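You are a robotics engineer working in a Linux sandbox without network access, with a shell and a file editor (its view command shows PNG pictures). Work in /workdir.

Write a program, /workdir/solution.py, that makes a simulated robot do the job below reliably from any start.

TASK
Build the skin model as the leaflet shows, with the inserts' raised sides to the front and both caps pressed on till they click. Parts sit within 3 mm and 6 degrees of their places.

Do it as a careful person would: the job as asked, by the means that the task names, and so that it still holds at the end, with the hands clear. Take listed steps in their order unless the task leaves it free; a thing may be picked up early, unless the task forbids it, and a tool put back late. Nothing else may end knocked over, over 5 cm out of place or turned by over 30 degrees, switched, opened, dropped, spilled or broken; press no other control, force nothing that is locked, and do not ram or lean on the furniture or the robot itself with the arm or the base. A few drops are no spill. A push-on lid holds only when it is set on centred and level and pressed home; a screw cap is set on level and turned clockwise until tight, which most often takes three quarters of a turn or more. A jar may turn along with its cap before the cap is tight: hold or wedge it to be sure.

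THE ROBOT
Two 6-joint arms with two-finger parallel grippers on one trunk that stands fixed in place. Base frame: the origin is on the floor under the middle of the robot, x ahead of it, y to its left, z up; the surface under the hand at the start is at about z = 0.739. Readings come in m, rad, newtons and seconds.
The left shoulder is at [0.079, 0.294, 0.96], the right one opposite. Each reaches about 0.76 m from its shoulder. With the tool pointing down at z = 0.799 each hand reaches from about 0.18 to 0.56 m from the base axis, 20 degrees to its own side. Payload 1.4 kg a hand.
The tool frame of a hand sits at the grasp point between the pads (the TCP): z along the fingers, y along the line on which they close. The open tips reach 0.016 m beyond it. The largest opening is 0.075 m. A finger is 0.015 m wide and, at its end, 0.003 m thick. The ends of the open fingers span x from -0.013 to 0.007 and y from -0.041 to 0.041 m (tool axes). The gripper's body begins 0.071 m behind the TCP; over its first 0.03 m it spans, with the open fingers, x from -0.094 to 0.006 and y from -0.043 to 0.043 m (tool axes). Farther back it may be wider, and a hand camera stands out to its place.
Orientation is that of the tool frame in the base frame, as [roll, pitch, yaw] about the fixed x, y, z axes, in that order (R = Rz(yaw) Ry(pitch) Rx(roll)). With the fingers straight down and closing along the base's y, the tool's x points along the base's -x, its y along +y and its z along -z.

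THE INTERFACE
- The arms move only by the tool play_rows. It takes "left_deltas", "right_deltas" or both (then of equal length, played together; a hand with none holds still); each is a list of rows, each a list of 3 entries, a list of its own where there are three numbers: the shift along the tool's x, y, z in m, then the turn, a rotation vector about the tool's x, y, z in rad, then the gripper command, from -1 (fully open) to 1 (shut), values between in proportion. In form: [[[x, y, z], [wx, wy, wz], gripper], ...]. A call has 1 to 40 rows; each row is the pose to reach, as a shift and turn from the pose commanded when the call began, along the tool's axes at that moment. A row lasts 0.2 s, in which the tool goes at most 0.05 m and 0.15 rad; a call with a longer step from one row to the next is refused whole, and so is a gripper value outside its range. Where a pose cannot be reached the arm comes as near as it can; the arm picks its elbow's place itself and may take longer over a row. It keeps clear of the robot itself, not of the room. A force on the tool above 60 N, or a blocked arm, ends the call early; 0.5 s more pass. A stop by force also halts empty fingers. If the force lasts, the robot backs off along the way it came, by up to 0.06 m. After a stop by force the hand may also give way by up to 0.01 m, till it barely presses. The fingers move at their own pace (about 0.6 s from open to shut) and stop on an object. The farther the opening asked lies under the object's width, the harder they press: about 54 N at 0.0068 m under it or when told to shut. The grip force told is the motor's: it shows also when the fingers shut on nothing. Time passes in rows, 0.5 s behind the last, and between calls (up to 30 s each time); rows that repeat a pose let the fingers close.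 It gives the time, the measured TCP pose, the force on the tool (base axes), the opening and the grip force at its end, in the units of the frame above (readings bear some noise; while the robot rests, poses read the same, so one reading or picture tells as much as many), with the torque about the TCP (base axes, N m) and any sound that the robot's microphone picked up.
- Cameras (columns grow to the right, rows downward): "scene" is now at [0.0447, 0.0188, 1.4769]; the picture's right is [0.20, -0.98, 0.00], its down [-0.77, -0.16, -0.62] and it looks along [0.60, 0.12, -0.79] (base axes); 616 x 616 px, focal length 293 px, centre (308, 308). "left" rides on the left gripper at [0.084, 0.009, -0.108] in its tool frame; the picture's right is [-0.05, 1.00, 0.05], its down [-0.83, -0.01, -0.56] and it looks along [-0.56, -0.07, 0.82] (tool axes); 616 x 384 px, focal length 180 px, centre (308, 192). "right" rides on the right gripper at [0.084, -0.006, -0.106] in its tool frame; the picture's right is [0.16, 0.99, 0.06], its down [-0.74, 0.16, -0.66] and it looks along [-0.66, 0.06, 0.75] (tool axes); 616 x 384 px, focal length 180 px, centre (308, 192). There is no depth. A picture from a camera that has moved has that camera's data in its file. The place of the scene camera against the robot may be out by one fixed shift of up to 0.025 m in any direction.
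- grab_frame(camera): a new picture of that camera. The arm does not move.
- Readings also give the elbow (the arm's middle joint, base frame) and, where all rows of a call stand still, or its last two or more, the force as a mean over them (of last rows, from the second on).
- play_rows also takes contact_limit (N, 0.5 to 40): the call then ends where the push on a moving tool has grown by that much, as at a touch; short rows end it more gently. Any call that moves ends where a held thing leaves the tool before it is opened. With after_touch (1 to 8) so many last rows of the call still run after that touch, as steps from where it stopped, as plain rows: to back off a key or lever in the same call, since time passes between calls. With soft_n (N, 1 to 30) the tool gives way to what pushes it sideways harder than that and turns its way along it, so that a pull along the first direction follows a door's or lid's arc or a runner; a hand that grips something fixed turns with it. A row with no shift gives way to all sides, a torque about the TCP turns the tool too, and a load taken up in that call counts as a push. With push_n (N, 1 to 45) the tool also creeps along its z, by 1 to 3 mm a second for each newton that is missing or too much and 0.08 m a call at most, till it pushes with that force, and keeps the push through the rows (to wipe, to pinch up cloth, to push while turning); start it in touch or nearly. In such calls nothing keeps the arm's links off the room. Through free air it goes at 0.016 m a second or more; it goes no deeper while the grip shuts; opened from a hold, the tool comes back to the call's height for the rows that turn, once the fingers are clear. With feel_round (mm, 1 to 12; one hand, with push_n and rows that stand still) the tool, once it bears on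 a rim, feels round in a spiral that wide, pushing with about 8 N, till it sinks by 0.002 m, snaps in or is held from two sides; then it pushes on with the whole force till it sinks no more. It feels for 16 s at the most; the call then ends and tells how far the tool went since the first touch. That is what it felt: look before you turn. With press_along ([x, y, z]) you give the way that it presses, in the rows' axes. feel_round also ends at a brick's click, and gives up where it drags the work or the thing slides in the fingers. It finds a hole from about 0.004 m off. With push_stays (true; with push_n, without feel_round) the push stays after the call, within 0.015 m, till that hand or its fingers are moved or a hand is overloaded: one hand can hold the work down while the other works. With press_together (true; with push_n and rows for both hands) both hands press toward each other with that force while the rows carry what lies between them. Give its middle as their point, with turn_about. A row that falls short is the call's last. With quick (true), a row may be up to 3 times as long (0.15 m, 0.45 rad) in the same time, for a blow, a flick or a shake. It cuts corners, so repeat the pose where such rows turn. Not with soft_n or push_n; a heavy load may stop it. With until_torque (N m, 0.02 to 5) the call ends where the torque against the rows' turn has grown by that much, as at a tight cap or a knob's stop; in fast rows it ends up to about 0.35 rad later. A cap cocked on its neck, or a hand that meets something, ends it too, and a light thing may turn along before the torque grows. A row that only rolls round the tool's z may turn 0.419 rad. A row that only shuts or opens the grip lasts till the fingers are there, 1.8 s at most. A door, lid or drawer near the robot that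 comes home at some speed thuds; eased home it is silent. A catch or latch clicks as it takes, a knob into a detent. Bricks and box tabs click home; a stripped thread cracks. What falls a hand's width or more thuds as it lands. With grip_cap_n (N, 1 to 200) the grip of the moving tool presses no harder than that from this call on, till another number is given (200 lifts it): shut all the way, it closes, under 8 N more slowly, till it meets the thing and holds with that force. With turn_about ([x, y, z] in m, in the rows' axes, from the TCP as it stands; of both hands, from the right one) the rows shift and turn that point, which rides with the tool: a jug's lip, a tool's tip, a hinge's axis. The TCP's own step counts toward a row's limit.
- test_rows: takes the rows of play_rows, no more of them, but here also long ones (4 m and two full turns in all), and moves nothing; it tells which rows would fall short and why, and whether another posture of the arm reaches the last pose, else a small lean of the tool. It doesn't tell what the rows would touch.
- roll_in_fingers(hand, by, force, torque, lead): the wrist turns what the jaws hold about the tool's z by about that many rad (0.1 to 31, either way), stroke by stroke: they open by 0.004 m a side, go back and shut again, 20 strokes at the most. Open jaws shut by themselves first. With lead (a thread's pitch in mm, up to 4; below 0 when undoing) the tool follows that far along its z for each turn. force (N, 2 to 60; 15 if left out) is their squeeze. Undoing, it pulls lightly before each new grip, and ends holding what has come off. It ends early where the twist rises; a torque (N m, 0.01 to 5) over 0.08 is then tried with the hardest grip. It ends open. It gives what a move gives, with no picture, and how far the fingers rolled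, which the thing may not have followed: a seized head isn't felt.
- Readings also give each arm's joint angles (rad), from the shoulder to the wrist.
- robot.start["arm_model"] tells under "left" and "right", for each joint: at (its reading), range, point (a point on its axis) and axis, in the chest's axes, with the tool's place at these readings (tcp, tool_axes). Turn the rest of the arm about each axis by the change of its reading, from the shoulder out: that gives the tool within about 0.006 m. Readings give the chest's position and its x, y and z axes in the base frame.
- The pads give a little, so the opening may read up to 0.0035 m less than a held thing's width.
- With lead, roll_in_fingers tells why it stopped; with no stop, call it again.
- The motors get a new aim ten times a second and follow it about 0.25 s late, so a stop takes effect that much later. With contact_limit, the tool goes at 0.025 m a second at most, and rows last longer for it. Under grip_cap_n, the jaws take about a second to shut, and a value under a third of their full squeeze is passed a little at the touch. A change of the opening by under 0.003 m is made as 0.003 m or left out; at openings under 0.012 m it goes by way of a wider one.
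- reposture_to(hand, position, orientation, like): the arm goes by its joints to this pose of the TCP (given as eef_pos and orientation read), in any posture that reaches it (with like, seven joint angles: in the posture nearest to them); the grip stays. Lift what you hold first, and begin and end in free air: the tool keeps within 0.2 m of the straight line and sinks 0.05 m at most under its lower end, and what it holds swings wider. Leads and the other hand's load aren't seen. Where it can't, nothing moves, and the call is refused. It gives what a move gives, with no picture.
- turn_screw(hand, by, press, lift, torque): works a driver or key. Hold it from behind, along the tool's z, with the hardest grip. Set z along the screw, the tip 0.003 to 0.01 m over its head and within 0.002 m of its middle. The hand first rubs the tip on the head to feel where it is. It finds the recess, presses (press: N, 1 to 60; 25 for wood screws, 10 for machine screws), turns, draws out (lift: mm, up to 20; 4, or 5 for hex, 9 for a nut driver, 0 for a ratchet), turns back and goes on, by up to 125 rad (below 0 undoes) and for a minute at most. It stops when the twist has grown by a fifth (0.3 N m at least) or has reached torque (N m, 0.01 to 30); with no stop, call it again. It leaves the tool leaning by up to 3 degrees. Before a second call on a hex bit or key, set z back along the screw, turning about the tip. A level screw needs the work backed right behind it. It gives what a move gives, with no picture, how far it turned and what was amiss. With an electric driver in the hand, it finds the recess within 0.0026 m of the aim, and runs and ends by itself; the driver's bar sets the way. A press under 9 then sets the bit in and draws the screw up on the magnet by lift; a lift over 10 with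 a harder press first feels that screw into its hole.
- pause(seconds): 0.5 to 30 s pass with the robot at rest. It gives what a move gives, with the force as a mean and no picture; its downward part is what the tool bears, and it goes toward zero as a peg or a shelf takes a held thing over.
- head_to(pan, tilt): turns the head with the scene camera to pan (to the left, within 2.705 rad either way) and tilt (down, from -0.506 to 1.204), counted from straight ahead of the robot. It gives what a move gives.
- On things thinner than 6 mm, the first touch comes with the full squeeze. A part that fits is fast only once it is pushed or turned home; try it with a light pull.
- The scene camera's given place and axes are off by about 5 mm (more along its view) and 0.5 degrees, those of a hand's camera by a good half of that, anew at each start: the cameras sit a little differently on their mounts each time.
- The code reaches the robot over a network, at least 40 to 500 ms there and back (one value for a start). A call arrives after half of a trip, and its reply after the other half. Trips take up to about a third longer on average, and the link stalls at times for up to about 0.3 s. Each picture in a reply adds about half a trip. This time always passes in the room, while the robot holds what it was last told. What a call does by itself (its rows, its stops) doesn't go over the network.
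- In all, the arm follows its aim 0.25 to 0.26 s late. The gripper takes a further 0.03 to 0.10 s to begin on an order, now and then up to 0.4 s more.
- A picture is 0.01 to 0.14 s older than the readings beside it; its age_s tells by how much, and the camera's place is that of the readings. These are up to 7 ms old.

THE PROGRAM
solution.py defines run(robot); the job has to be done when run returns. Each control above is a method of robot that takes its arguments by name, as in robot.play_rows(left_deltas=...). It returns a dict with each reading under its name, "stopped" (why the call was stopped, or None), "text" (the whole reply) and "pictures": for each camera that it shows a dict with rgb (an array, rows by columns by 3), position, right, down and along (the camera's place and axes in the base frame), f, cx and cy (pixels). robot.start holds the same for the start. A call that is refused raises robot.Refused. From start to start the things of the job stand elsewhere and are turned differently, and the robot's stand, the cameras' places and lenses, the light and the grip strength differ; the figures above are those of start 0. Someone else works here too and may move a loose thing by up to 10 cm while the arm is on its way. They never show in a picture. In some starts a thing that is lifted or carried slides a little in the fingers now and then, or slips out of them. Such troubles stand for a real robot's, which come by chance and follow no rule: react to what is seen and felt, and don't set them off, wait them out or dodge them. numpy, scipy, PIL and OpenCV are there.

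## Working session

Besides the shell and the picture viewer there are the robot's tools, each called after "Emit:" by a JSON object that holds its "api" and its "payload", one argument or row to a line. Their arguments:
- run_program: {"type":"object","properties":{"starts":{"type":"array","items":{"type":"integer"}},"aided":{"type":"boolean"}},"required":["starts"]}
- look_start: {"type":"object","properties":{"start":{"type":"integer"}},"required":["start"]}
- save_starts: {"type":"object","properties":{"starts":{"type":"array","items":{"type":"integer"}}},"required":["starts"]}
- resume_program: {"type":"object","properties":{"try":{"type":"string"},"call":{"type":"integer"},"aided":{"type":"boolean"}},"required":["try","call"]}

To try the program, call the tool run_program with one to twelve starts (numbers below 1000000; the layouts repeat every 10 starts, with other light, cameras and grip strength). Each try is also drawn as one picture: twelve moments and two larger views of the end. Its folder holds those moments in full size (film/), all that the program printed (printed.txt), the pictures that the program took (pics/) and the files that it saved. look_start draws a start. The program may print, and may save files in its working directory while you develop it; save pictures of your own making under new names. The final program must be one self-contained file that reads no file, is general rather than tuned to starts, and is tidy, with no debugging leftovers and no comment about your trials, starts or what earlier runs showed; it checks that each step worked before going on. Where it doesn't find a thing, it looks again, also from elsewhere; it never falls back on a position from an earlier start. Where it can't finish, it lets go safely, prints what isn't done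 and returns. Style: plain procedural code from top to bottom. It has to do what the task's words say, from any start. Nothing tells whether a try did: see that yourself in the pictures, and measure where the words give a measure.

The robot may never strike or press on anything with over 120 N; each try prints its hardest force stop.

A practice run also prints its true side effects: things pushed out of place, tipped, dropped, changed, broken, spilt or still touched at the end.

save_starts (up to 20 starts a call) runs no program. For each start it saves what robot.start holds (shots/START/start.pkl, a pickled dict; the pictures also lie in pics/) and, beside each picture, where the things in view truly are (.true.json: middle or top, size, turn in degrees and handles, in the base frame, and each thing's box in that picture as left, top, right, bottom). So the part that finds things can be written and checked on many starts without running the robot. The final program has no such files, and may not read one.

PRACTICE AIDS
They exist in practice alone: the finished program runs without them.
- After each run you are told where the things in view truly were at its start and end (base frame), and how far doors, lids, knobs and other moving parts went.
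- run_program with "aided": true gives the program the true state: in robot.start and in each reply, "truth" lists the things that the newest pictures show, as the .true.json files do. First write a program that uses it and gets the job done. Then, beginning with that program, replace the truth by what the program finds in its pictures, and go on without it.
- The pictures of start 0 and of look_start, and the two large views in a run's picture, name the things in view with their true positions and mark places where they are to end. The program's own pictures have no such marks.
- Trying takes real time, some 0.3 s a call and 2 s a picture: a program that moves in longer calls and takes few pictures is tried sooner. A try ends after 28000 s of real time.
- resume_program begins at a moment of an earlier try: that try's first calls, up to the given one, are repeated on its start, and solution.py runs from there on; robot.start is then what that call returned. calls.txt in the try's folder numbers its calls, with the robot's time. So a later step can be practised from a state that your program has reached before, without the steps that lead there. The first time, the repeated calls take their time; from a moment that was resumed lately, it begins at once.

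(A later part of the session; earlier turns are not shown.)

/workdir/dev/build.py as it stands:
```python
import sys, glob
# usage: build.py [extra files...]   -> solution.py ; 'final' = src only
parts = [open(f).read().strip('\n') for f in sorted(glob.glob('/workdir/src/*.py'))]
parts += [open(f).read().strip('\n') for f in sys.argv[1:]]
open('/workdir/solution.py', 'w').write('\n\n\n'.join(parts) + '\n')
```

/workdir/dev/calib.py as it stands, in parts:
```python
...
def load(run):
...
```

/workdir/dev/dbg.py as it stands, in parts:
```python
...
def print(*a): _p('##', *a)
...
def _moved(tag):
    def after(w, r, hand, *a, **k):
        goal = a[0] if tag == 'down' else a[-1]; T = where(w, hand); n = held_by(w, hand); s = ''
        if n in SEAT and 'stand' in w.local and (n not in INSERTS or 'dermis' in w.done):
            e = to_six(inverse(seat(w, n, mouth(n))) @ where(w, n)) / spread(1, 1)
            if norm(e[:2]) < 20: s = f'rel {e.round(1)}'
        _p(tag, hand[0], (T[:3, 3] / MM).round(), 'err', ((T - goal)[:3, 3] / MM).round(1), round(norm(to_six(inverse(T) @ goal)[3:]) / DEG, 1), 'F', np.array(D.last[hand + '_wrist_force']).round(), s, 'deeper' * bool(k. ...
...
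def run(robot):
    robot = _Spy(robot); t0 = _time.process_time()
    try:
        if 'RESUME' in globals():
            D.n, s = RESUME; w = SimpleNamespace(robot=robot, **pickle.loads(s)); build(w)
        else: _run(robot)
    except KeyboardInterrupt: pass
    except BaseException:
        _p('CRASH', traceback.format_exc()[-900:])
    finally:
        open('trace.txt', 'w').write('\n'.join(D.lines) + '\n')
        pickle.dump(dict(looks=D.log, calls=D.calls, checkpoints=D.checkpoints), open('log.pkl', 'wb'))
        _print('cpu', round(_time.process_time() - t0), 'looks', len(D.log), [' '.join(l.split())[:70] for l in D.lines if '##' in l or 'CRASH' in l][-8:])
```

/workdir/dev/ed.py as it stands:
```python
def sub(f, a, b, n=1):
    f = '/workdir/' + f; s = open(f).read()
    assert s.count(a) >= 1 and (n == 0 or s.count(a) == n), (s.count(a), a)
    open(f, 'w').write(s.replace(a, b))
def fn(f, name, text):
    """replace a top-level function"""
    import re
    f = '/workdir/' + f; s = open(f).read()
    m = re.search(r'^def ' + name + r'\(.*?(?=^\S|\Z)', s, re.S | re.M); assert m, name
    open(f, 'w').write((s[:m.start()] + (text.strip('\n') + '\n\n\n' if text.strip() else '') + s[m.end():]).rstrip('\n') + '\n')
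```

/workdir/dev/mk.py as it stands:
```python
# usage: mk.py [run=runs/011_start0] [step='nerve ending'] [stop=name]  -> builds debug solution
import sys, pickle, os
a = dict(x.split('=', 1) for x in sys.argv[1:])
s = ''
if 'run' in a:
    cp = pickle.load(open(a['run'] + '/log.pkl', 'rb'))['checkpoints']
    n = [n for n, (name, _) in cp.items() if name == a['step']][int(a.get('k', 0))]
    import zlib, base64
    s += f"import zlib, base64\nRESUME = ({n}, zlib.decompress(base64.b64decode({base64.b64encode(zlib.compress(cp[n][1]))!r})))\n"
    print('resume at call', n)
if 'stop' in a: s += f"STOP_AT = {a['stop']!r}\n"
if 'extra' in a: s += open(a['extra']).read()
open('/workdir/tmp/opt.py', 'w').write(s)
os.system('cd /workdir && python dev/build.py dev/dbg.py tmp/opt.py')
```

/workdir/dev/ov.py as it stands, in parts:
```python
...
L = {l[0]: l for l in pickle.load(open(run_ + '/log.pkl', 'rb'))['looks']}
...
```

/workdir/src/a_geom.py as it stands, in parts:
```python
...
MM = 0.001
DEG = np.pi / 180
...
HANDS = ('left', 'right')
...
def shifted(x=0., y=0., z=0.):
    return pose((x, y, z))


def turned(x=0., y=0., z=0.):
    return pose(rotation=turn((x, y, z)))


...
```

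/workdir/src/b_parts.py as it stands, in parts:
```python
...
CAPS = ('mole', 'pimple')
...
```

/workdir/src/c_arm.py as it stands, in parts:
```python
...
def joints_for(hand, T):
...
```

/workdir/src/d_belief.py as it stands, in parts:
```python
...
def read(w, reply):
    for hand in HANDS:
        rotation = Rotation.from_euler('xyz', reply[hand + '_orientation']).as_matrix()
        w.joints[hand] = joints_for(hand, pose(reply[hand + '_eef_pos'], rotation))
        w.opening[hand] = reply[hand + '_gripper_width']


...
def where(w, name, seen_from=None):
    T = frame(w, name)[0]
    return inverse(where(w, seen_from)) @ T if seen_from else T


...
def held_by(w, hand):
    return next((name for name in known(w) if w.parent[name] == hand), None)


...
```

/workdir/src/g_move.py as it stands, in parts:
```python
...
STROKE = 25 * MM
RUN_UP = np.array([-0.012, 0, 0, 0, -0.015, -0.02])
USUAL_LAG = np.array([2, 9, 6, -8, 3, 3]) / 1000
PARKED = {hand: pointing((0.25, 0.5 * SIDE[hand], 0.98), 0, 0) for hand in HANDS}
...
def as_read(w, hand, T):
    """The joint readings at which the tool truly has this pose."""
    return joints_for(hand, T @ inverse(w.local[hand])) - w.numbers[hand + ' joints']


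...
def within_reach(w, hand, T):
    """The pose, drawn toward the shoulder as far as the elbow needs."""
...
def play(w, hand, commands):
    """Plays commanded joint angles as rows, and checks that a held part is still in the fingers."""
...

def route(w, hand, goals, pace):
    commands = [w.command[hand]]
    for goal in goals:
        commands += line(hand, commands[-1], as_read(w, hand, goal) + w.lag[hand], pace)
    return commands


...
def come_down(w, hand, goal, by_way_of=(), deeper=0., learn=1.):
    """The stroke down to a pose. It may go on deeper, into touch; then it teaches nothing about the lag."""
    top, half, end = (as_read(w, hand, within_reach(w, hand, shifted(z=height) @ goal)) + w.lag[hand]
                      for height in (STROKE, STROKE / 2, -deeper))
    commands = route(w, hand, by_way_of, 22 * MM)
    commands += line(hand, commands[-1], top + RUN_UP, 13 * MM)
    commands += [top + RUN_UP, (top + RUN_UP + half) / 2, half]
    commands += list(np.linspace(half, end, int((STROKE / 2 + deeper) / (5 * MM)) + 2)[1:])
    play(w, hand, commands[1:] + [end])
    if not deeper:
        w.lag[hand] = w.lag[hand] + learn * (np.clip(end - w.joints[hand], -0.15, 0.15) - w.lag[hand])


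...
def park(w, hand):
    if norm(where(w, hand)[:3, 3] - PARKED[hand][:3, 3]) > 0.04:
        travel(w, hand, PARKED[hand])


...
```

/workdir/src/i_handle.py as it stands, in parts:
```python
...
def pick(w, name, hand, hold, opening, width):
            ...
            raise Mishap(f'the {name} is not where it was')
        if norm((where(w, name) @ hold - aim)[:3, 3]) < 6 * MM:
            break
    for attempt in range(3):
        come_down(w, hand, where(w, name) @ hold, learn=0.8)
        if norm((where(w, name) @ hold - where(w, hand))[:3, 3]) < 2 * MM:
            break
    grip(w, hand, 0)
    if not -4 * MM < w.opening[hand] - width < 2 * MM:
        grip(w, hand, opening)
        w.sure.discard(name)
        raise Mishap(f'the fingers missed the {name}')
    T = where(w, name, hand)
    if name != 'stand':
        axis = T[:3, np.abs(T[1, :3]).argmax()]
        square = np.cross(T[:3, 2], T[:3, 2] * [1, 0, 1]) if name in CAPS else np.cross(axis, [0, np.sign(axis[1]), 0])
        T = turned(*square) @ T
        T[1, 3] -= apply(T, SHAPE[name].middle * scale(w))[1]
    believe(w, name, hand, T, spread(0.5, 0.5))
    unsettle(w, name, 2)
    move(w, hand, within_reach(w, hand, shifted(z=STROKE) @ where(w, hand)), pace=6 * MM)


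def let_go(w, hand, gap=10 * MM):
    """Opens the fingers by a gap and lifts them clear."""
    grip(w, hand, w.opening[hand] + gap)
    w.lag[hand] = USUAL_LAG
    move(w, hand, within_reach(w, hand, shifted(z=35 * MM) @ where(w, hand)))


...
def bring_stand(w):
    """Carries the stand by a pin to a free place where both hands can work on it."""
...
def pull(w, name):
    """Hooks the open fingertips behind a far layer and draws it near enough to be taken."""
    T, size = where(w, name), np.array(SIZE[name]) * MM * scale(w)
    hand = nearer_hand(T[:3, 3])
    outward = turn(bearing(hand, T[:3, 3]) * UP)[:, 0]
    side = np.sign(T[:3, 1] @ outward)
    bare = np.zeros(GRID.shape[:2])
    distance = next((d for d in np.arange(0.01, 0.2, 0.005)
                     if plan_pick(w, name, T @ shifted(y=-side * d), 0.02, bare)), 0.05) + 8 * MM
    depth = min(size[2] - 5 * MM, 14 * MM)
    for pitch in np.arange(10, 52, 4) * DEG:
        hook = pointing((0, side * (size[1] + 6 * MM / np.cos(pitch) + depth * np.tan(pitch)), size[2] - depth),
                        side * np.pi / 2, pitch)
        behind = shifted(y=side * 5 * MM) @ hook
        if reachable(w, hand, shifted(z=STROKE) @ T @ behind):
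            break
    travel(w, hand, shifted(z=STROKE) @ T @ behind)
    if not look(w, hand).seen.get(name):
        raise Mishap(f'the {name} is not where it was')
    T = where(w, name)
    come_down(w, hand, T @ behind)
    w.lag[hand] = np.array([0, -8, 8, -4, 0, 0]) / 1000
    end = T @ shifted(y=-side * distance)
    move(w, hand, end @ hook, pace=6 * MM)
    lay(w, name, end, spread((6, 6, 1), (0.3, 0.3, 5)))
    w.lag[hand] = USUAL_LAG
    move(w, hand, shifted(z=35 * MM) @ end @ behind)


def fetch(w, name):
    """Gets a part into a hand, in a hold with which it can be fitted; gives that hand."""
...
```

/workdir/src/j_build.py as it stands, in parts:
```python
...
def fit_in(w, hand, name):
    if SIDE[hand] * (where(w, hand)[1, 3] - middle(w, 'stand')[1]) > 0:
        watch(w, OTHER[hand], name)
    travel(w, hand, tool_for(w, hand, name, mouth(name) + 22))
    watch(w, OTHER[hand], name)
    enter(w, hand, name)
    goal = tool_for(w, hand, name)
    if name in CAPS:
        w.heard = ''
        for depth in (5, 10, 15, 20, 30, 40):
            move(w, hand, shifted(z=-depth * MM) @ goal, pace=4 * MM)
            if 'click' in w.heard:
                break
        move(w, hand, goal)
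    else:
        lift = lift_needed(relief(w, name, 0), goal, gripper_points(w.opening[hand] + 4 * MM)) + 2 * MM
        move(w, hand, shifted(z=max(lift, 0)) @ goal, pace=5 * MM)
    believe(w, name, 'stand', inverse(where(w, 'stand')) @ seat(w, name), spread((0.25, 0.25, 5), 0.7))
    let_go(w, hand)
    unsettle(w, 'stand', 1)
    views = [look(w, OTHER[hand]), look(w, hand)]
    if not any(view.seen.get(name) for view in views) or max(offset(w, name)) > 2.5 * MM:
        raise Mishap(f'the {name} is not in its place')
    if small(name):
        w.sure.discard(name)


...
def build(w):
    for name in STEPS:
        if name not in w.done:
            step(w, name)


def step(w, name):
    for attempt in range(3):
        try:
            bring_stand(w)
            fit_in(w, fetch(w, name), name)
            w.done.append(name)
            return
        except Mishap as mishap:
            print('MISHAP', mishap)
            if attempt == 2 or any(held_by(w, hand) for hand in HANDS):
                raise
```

```bash
cd /workdir && awk '/STEP epidermis/{p=1} p' runs/014_start0/trace.txt | cut -c1-170 | head -120
```

```text
 245 ==== STEP epidermis t 521.2
 245 bring_stand
 245 fetch epidermis
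 245  locate epidermis
 246   down r [ 634. -176.  820.] err [ 1.5 -0.1  5.9] 0.7 F [0. 0. 2.]  
 247   grip r 75 74.8
 248   look r epid+
 248  pull epidermis
 249   down r [ 646. -180.  771.] err [ -2.3  -0.7 -10.8] 1.2 F [4. 0. 0.]  
 250   look r epid+
 251   down r [ 652. -176.  766.] err [2.7 2.3 9.2] 0.8 F [ 0. -0.  2.]  
 252   move r [ 615. -177.  760.] err [9.  0.5 3.1] 1.6 F [5. 2. 0.]  
 253   move r [ 605. -180.  773.] err [ -6.   -1.8 -18.8] 1.4 F [-0. -1. -2.]  
 253  locate epidermis
 254   down r [ 599. -174.  813.] err [-0.1 -0.3 -2.4] 0.2 F [2. 1. 1.]  
 255   look r epid+
 255  pick epidermis right
 256   down r [ 581. -183.  774.] err [-2.4 -0.9 -8.6] 1.0 F [3. 0. 0.]  
 257   grip r 62 61.8
 258   look r epid+ derm+(0.83 1.00 4.5 x2 n469) fat+ musc+ stan+
 259   down r [ 585. -183.  763.] err [2.  1.  6.7] 0.6 F [-0. -0. -0.]  
 260   down r [ 587. -183.  765.] err [3.5 1.3 8.4] 0.9 F [0. 0. 1.]  
 261   down r [ 581. -184.  754.] err [-2.2  0.1 -2.5] 0.5 F [5. 0. 3.]  
 262   grip r 0 53.9
 263   grip r 62 62.1
 263 ## MISHAP the fingers missed the epidermis
 263 bring_stand
 263 fetch epidermis
 263  locate epidermis
 264   down r [ 604. -176.  809.] err [-0.6  0.6 -5.3] 0.5 F [5. 1. 0.]  
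 265   grip r 75 75.1
 266   look r
 266   find epidermis True [ 583. -177.  745.] -92 1 ([0.592, -0.179, 0.75], -92.0, 0)
 266  pick epidermis right
 267   down r [ 582. -183.  782.] err [ 0.2 -1.4 -0.2] 0.2 F [5. 1. 0.]  
 268   grip r 62 62.1
 269   look r epid+ derm+ fat+ musc+ stan+
 270   down r [ 586. -182.  766.] err [3.8 1.7 9.2] 1.0 F [2. 1. 1.]  
 271   down r [ 583. -182.  760.] err [0.9 0.8 3.2] 0.3 F [-0. -1.  1.]  
 272   down r [ 581. -183.  757.] err [-0.5  0.5  0.1] 0.2 F [-4. -2.  1.]  
 273   grip r 0 51.6
 274   move r [ 573. -184.  760.] err [ -8.1  -1.4 -19.7] 2.0 F [-1. -2. -2.]  
 274 fit_in right epidermis
 274  watch left epidermis
 275   down l [334. 218. 855.] err [-0.5 -1.5 -0.6] 0.3 F [-0. -1.  1.]  
 276  down r [326.  19. 914.] err [-1.3 -0.3 -9.9] 1.5 F [ 2.  2. -0.] rel [ 0.6 -1.6 11.3 -1.1 -1.  -0.1] 
 276  watch left epidermis
 276  enter right epidermis
 276   line_up right epidermis
 277    look l epid-(0.49 0.63 1.3 x3 n369) derm+ fat+ musc+ stan+
 278    look r epid+(0.97 1.00 3.4 x3 n392) derm+ fat+ stan+
 279    down r [326.  16. 915.] err [-0.4  0.6  6.2] 0.7 F [ 1. -1. -0.] rel [-0.8 -0.4 12.1  0.2  0.7 -0.1] 
 280    down r [326.  15. 911.] err [-0.2 -0.1  2.3] 0.3 F [ 1. -1.  0.] rel [ 0.1 -0.1  8.1  0.3  0.1 -0.1] 
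 281    look l epid+ derm+ fat+ musc+ stan+
 282    look r epid+ derm+ fat+ stan+
 283   down r [326.  16. 890.] err [ -0.    0.5 -18.9] 0.6 F [0. 1. 1.] rel [ -0.6   0.2 -13.    0.3   0.3   0.3] deeper
 284  move r [325.  15. 861.] err [-0.6 -0.1  0.8] 0.3 F [0. 0. 0.] rel [  0.1  -0.6 -41.8   0.    0.2   0.2] 
 284  let_go right
 285   grip r 61 61.2
 286   move r [323.  14. 882.] err [ -1.5  -1.5 -13.2] 1.3 F [-1. -2. -2.]  
 287  look l epid+ derm+ fat+ musc+ stan+
 288  look r epid+ derm+ fat+ musc+ stan+
 288  offset [0.55 0.02]
 288 ==== STEP mole t 613.2
 288 bring_stand
 288 fetch mole
 288  locate mole
 289   down r [ 558. -151.  813.] err [0.1 1.6 1.1] 0.6 F [ 2. -1.  1.]  
 290   grip r 75 75.1
 291   look r
 291   find mole True [ 531. -151.  747.] -173 0 ([0.541, -0.152, 0.751], -90.0, 0)
 291  pick mole right
 292   down r [ 529. -153.  783.] err [ 0.8 -1.  -0.1] 0.3 F [1. 0. 2.]  
 293   grip r 45 44.9
 294   look r mole+
 295   down r [ 528. -152.  757.] err [-0.3 -0.2 -0.6] 0.1 F [-6. -2.  2.]  
 296   grip r 0 19.7
 297   move r [ 519. -153.  763.] err [ -7.6  -1.9 -18.1] 2.3 F [ 1. -0. -3.]  
 297 fit_in right mole
 297  watch left mole
 298  down r [334.  63. 894.] err [-1.6 -1.1 -7.9] 0.9 F [3. 2. 2.] rel [  1.2  -1.8  13.3  -0.4  -0.8 -47. ] 
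 298  watch left mole
 298  enter right mole
 298   line_up right mole
 299    look l epid+ derm+ fat+ musc+ stan+ mole+
 300    look r epid+ derm+ fat+ musc-(0.61 0.07 0.4 x3 n168) stan+ mole+
 301    down r [336.  65. 886.] err [ 0.1  0.8 -0.3] 0.4 F [2. 3. 1.] rel [ -0.7   0.1   5.4   0.1  -0.4 -47.4] 
 302    down r [335.  63. 885.] err [-0.8 -0.9 -1.1] 0.1 F [1. 2. 1.] rel [  0.9  -0.7   4.7   0.    0.  -47.1] 
 303    look l epid+ derm+ fat+ musc+ stan+ mole+
 304    look r epid+ derm+ fat+ musc-(0.55 0.06 0.6 x3 n207) stan+ mole+
 305   down r [338.  65. 881.] err [ 1.4  1.3 -5.4] 1.0 F [2. 2. 3.] rel [ -1.5   1.7   0.5   0.5   0.9 -47.3] deeper
 306   down r [337.  65. 892.] err [0.5 0.5 6.1] 0.5 F [1. 2. 1.] rel [ -0.6   0.5  12.    0.    0.5 -47.1] 
 307   down r [338.  66. 882.] err [ 1.4  1.6 -4.5] 1.0 F [4. 6. 5.] rel [ -2.2   1.9   1.3   0.2   0.9 -47.6] deeper
 308   down r [337.  65. 890.] err [0.6 0.8 4.2] 0.6 F [4. 3. 1.] rel [ -1.3   0.9  10.1   0.2   0.5 -47.6] 
 309   down r [336.  64. 877.] err [-0.5 -0.3 -9.6] 0.2 F [0. 0. 0.] rel [  0.3  -0.2  -3.8  -0.    0.2 -47.3] deeper
 310  move r [336.  64. 875.] err [-0.2  0.1  7.8] 0.3 F [2. 2. 4.] rel [ -0.2  -0.2  -5.2  -0.    0.3 -47.3] 
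 311  move r [336.  64. 875.] err [-0.6  0.2 12. ] 0.4 F [-2. -3.  6.] rel [ -0.3  -0.6  -5.9   0.    0.4 -47.3] 
 312  move r [336.  64. 874.] err [-0.5  0.1 16.8] 0.6 F [ 3.  3. 10.] rel [ -0.2  -0.4  -6.1   0.1   0.6 -47.2] 
 313  move r [336.  64. 874.] err [-0.6  0.2 21.5] 0.8 F [ 3.  3. 11.] rel [ -0.4  -0.5  -6.4   0.1   0.8 -47.2] 
 314  !! None ['heard: snap']
 314  move r [336.  64. 873.] err [-0.7 -0.  30.4] 1.0 F [ 2.  2. 13.] rel [ -0.2  -0.5  -7.5   0.3   1.  -47.2] 
 315  move r [335.  64. 872.] err [-1.2 -0.  39.8] 1.6 F [ 1.  2. 17.] rel [ -0.3  -1.   -8.1   0.4   1.6 -47.3] 
 316  move r [336.  64. 874.] err [-0.6 -0.1  1.7] 0.6 F [-6. -8. -1.] rel [ -0.1  -0.6  -6.2   0.1   0.6 -47.3] 
 316  let_go right
 317   grip r 30 29.6
 318   move r [336.  63. 902.] err [-0.4 -0.4 -7.1] 0.5 F [-3. -2. -2.]  
 319  look l epid+ derm+ fat+ musc+ stan+ mole+
 320  look r epid+ derm+ fat+ musc-(0.71 0.01 0.4 x3 n179) stan+ mole+
 320  offset [0.19 0.89]
 320 ==== STEP pimple t 671.2
 320 bring_stand
 320 fetch pimple
 320  locate pimple
 321   down r [ 558. -202.  816.] err [0.4 0.2 2.9] 0.7 F [-0. -0.  0.]  
 322   grip r 75 75.1
 323   look r
 323   find pimple True [ 531. -202.  746.] 1 0 ([0.541, -0.203, 0.751], -90.0, 0)
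 323  pick pimple right
 324   down r [ 529. -203.  783.] err [ 0.5 -0.3  0.8] 0.2 F [-1.  0.  2.]  
 325   grip r 45 44.9
```

```bash
cd /workdir && awk '$1>=336' runs/014_start0/trace.txt | cut -c1-170; ls runs/014_start0 runs/014_start0/film; python - <<'EOF'
import pickle
d=pickle.load(open('/workdir/runs/014_start0/log.pkl','rb'))
for t in d['looks'][-1][4]: 
    if 'cap' in t['name'] or 'epi' in t['name']: print(t)
EOF
```

```text
 336    look l epid+ derm+ fat+ musc+ stan+ pimp+
 337    look r epid+ derm+ fat+ musc+ stan+ pimp+
 338   down r [336. -24. 876.] err [  0.1  -0.4 -11.5] 0.3 F [1. 1. 4.] rel [  0.2   0.3  -5.7   0.4   0.1 126.2] deeper
 339  move r [336. -24. 876.] err [ 0.4 -0.2  6.7] 0.3 F [2. 0. 7.] rel [  0.1   0.3  -6.2   0.4   0.1 126.2] 
 340  move r [336. -24. 876.] err [ 0.2 -0.1 11.4] 0.7 F [2. 0. 9.] rel [ -0.    0.3  -6.5   0.8  -0.1 126.2] 
 341  !! None ['heard: snap']
 341  move r [335. -24. 875.] err [-0.2 -0.3 15.4] 0.7 F [ 1.  1. 11.] rel [  0.2  -0.1  -7.5   0.8  -0.1 126.2] 
 342  move r [335. -24. 874.] err [-0.5 -0.  20. ] 0.7 F [ 2.  1. 14.] rel [ -0.1  -0.4  -7.9   0.8  -0.3 126.3] 
 343  move r [335. -24. 873.] err [-0.6 -0.  29.2] 1.1 F [ 1.  0. 17.] rel [ -0.2  -0.3  -8.6   1.3  -0.4 126.3] 
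 344  move r [335. -25. 873.] err [-0.2 -0.5 38.7] 1.4 F [-1. -0. 20.] rel [  0.2   0.1  -9.2   1.6  -0.6 126.1] 
 345  move r [335. -24. 875.] err [-0.4 -0.4  1. ] 1.1 F [-5. -4.  0.] rel [  0.1  -0.2  -6.9   1.2  -0.4 126.3] 
 345  let_go right
 346   grip r 30 29.6
 347   move r [334. -26. 897.] err [ -2.2  -1.3 -13.4] 1.7 F [ 0. -1. -2.]  
 348  look l epid+ derm+ fat+ musc+ stan+ pimp+
 349  look r epid+ derm+ fat+ musc+ stan+ pimp+
 349  offset [0.1  1.14]
runs/014_start0:
calls.txt
film
film.png
log.pkl
pics
printed.txt
solution.py
trace.txt

runs/014_start0/film:
00_272s.png
01_305s.png
02_323s.png
03_359s.png
04_399s.png
05_421s.png
06_472s.png
07_499s.png
08_558s.png
09_620s.png
10_655s.png
11_721s.png
{'name': 'epidermis layer', 'centre': [0.334, 0.023, 0.852], 'size': [0.155, 0.05, 0.014], 'yaw': -90.0, 'tilt': 0, 'foot_top_z': [0.845, 0.859]}
{'name': 'mole cap', 'centre': [0.345, 0.066, 0.867], 'size': [0.021, 0.021, 0.015], 'yaw': -53.0, 'tilt': 0, 'foot_top_z': [0.859, 0.875]}
{'name': 'pimple cap', 'centre': [0.345, -0.021, 0.867], 'size': [0.021, 0.021, 0.015], 'yaw': -57.0, 'tilt': 0, 'foot_top_z': [0.859, 0.875]}
```

View /workdir/runs/014_start0/film.png

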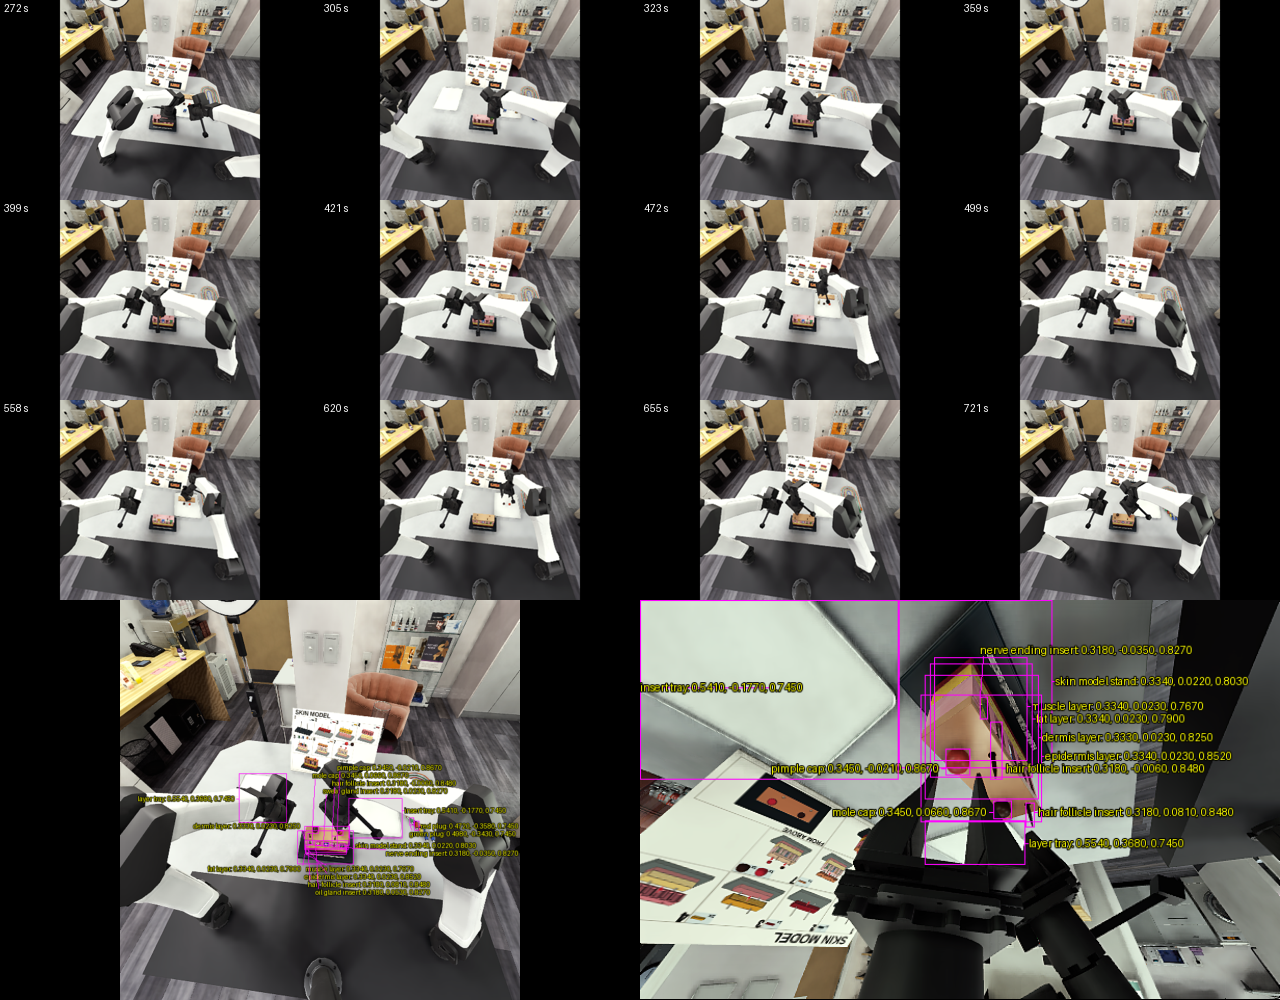

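```bash
cd /workdir && export OMP_NUM_THREADS=1
cat > /tmp/q.py <<'EOF'
import sys; sys.argv=['', 'runs/014_start0', '', '1']; __name__='x'
exec(open('/workdir/dev/ov.py').read())
for n in (277,282):
  for k in (2,3):
    w = SimpleNamespace(**pickle.loads(L[n][k])); T=w.local['epidermis']
    print(n,k,np.arcsin(T[1,[0,2]])/DEG, w.opening)
# friction: lag vs direction
for r in ('011','013','014'):
    d=pickle.load(open(f'runs/{r}_start0/log.pkl','rb'))
    for l in d['looks'][::5]:
        w = SimpleNamespace(**pickle.loads(l[3]))
        if l[1]!='scene':
            h=l[1]; T=where(w,h)
            print(l[0],h[0],((w.command[h]-w.joints[h])*1000).round(), 'down dir', ((joints_for(h,T)-joints_for(h,shifted(z=0.01)@T))*1000).round(), held_by(w,h))
EOF
python /tmp/q.py
```

```text
277 2 [-0.09  0.  ] {'left': 0.0142, 'right': 0.0513}
277 3 [-0.09  0.  ] {'left': 0.0142, 'right': 0.0513}
282 2 [-5.87  0.02] {'left': 0.0142, 'right': 0.0513}
282 3 [-5.82 -0.12] {'left': 0.0142, 'right': 0.0513}
20 l [  5. -20. -18. -81. -20.  -7.] down dir [  0.  24.  19. -43.   0.   0.] stand
43 l [ 2.  8.  1. -6.  6.  4.] down dir [  0.  10.  28. -38.   0.   0.] muscle
56 r [-0.  4. 10. -9.  7.  4.] down dir [  0.  20.  26. -46.   0.   0.] None
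69 l [  1.   3.   8. -11.   3.   2.] down dir [  0.   6.  32. -38.   0.   0.] fat
84 l [ 2. 10.  4. -6.  2.  2.] down dir [  0.   9.  23. -32.   0.   0.] None
102 l [ 4.  3.  5. -4.  5.  5.] down dir [  0.   3.  36. -38.   0.   0.] dermis
115 r [ 2.  8.  2. -3.  2.  7.] down dir [  0.  15.  18. -33.   0.   0.] None
132 r [  2.   4.  11. -10.   8.   1.] down dir [  0.  11.  27. -38.   0.   0.] nerve ending
150 l [ 2.  0. 11. -8.  5.  3.] down dir [  0.  22.  24. -46.   0.   0.] None
161 r [  4. -18.  -5.   5.   1.   3.] down dir [  0.   9.  28. -36.   0.   0.] None
177 l [ 2.  0. 11. -8.  5.  3.] down dir [  0.  22.  24. -46.   0.   0.] None
186 r [ 3.  4. 10. -7.  4.  9.] down dir [  0.   8.  28. -36.   0.   0.] oil gland
204 l [ 2.  0. 10. -8.  5.  3.] down dir [  0.  22.  24. -46.   0.   0.] None
215 r [  1. -13.  -3.  -3.   4.   2.] down dir [  0.  10.  27. -37.   0.   0.] None
218 r [ 3.  9.  9. -9.  7.  2.] down dir [  0.   8.  25. -33.   0.   0.] None
233 r [ 2. -7.  8. -7.  3.  1.] down dir [  0.   6.  30. -36.   0.   0.] left hair
248 r [ 4.  6.  8. -7.  0.  4.] down dir [  0.   9.  23. -32.   0.   0.] None
269 r [ 3. -9. -3. -2.  5.  1.] down dir [  0.   7.  26. -33.   0.   0.] None
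287 l [ 4. 10.  2. -5.  5.  7.] down dir [  0.  23.  25. -47.   0.   0.] None
300 r [ 3. -1. -4.  2.  2.  8.] down dir [  0.   0.  39. -39.   0.   0.] mole
323 r [ 1. 12. -2.  5.  5. -0.] down dir [  0.  10.  21. -32.   0.   0.] None
337 r [  0.   5.  17. -15.   9.   1.] down dir [  0.   9.  28. -36.   0.   0.] pimple
```

```bash
cd /workdir && export OMP_NUM_THREADS=1 PYTHONPATH=/workdir/dev && python - <<'EOF'
from ed import *
sub('src/g_move.py', "RUN_UP = np.array([-0.012, 0, 0, 0, -0.015, -0.02])\nUSUAL_LAG = np.array([2, 9, 6, -8, 3, 3]) / 1000",
 "RUN_UP = np.array([-12, -36, -12, 12, -15, -20]) / 1000\nRISING = np.array([0, -24, -12, 11, 0, 0]) / 1000\nUSUAL_LAG = np.array([3, 8, 7, -7, 4, 4]) / 1000")
sub('src/g_move.py', "def route(w, hand, goals, pace):", "def route(w, hand, goals, pace, rising):")
sub('src/g_move.py', "as_read(w, hand, goal) + w.lag[hand], pace)", "as_read(w, hand, goal) + w.lag[hand] + rising * RISING, pace)")
fn('src/g_move.py', 'move', '''
def move(w, hand, goal, pace=10 * MM, rising=False):
    commands = route(w, hand, [goal], pace, rising)
    play(w, hand, commands[1:] + commands[-1:])


def rise(w, hand, height):
    move(w, hand, within_reach(w, hand, shifted(z=height) @ where(w, hand)), 8 * MM, rising=True)
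''')
sub('src/g_move.py', "route(w, hand, by_way_of, 22 * MM)", "route(w, hand, by_way_of, 22 * MM, True)")
sub('src/i_handle.py', """        axis = T[:3, np.abs(T[1, :3]).argmax()]
        square = np.cross(T[:3, 2], T[:3, 2] * [1, 0, 1]) if name in CAPS else np.cross(axis, [0, np.sign(axis[1]), 0])
        T = turned(*square) @ T
""", "")
sub('src/i_handle.py', "    move(w, hand, within_reach(w, hand, shifted(z=STROKE) @ where(w, hand)), pace=6 * MM)", "    rise(w, hand, STROKE)")
sub('src/i_handle.py', "    move(w, hand, within_reach(w, hand, shifted(z=35 * MM) @ where(w, hand)))", "    rise(w, hand, 30 * MM)")
sub('src/i_handle.py', "move(w, hand, shifted(z=35 * MM) @ end @ behind)", "move(w, hand, shifted(z=30 * MM) @ end @ behind, rising=True)")
sub('src/i_handle.py', "w.opening[hand] - width < 2 * MM", "w.opening[hand] - width < 3 * MM")
sub('src/j_build.py', "if 'click' in w.heard:", "if 'click' in w.heard or 'snap' in w.heard:")
sub('src/j_build.py', "(5, 10, 15, 20, 30, 40)", "(8, 16, 24, 32, 42, 55, 70)")
sub('src/j_build.py', "            step(w, name)\n", "            step(w, name)\n    for hand in HANDS:\n        park(w, hand)\n")
fn('src/j_build.py', 'step', '''
def step(w, name):
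    for attempt in range(4):
        try:
            if w.parent.get(name) not in HANDS:
                bring_stand(w)
                fetch(w, name)
            fit_in(w, w.parent[name], name)
            w.done.append(name)
            return
        except Mishap as mishap:
            print('MISHAP', mishap)
            if attempt == 3:
                raise
''')
sub('dev/dbg.py', "goal = a[0] if tag == 'down' else a[-1];", "goal = a[0];")
sub('dev/dbg.py', "' '.join(l.split())[:70]", "' '.join(l.replace('## MISHAP the','').split())[:40]")
EOF
python dev/mk.py
```

```text
(no output)
```

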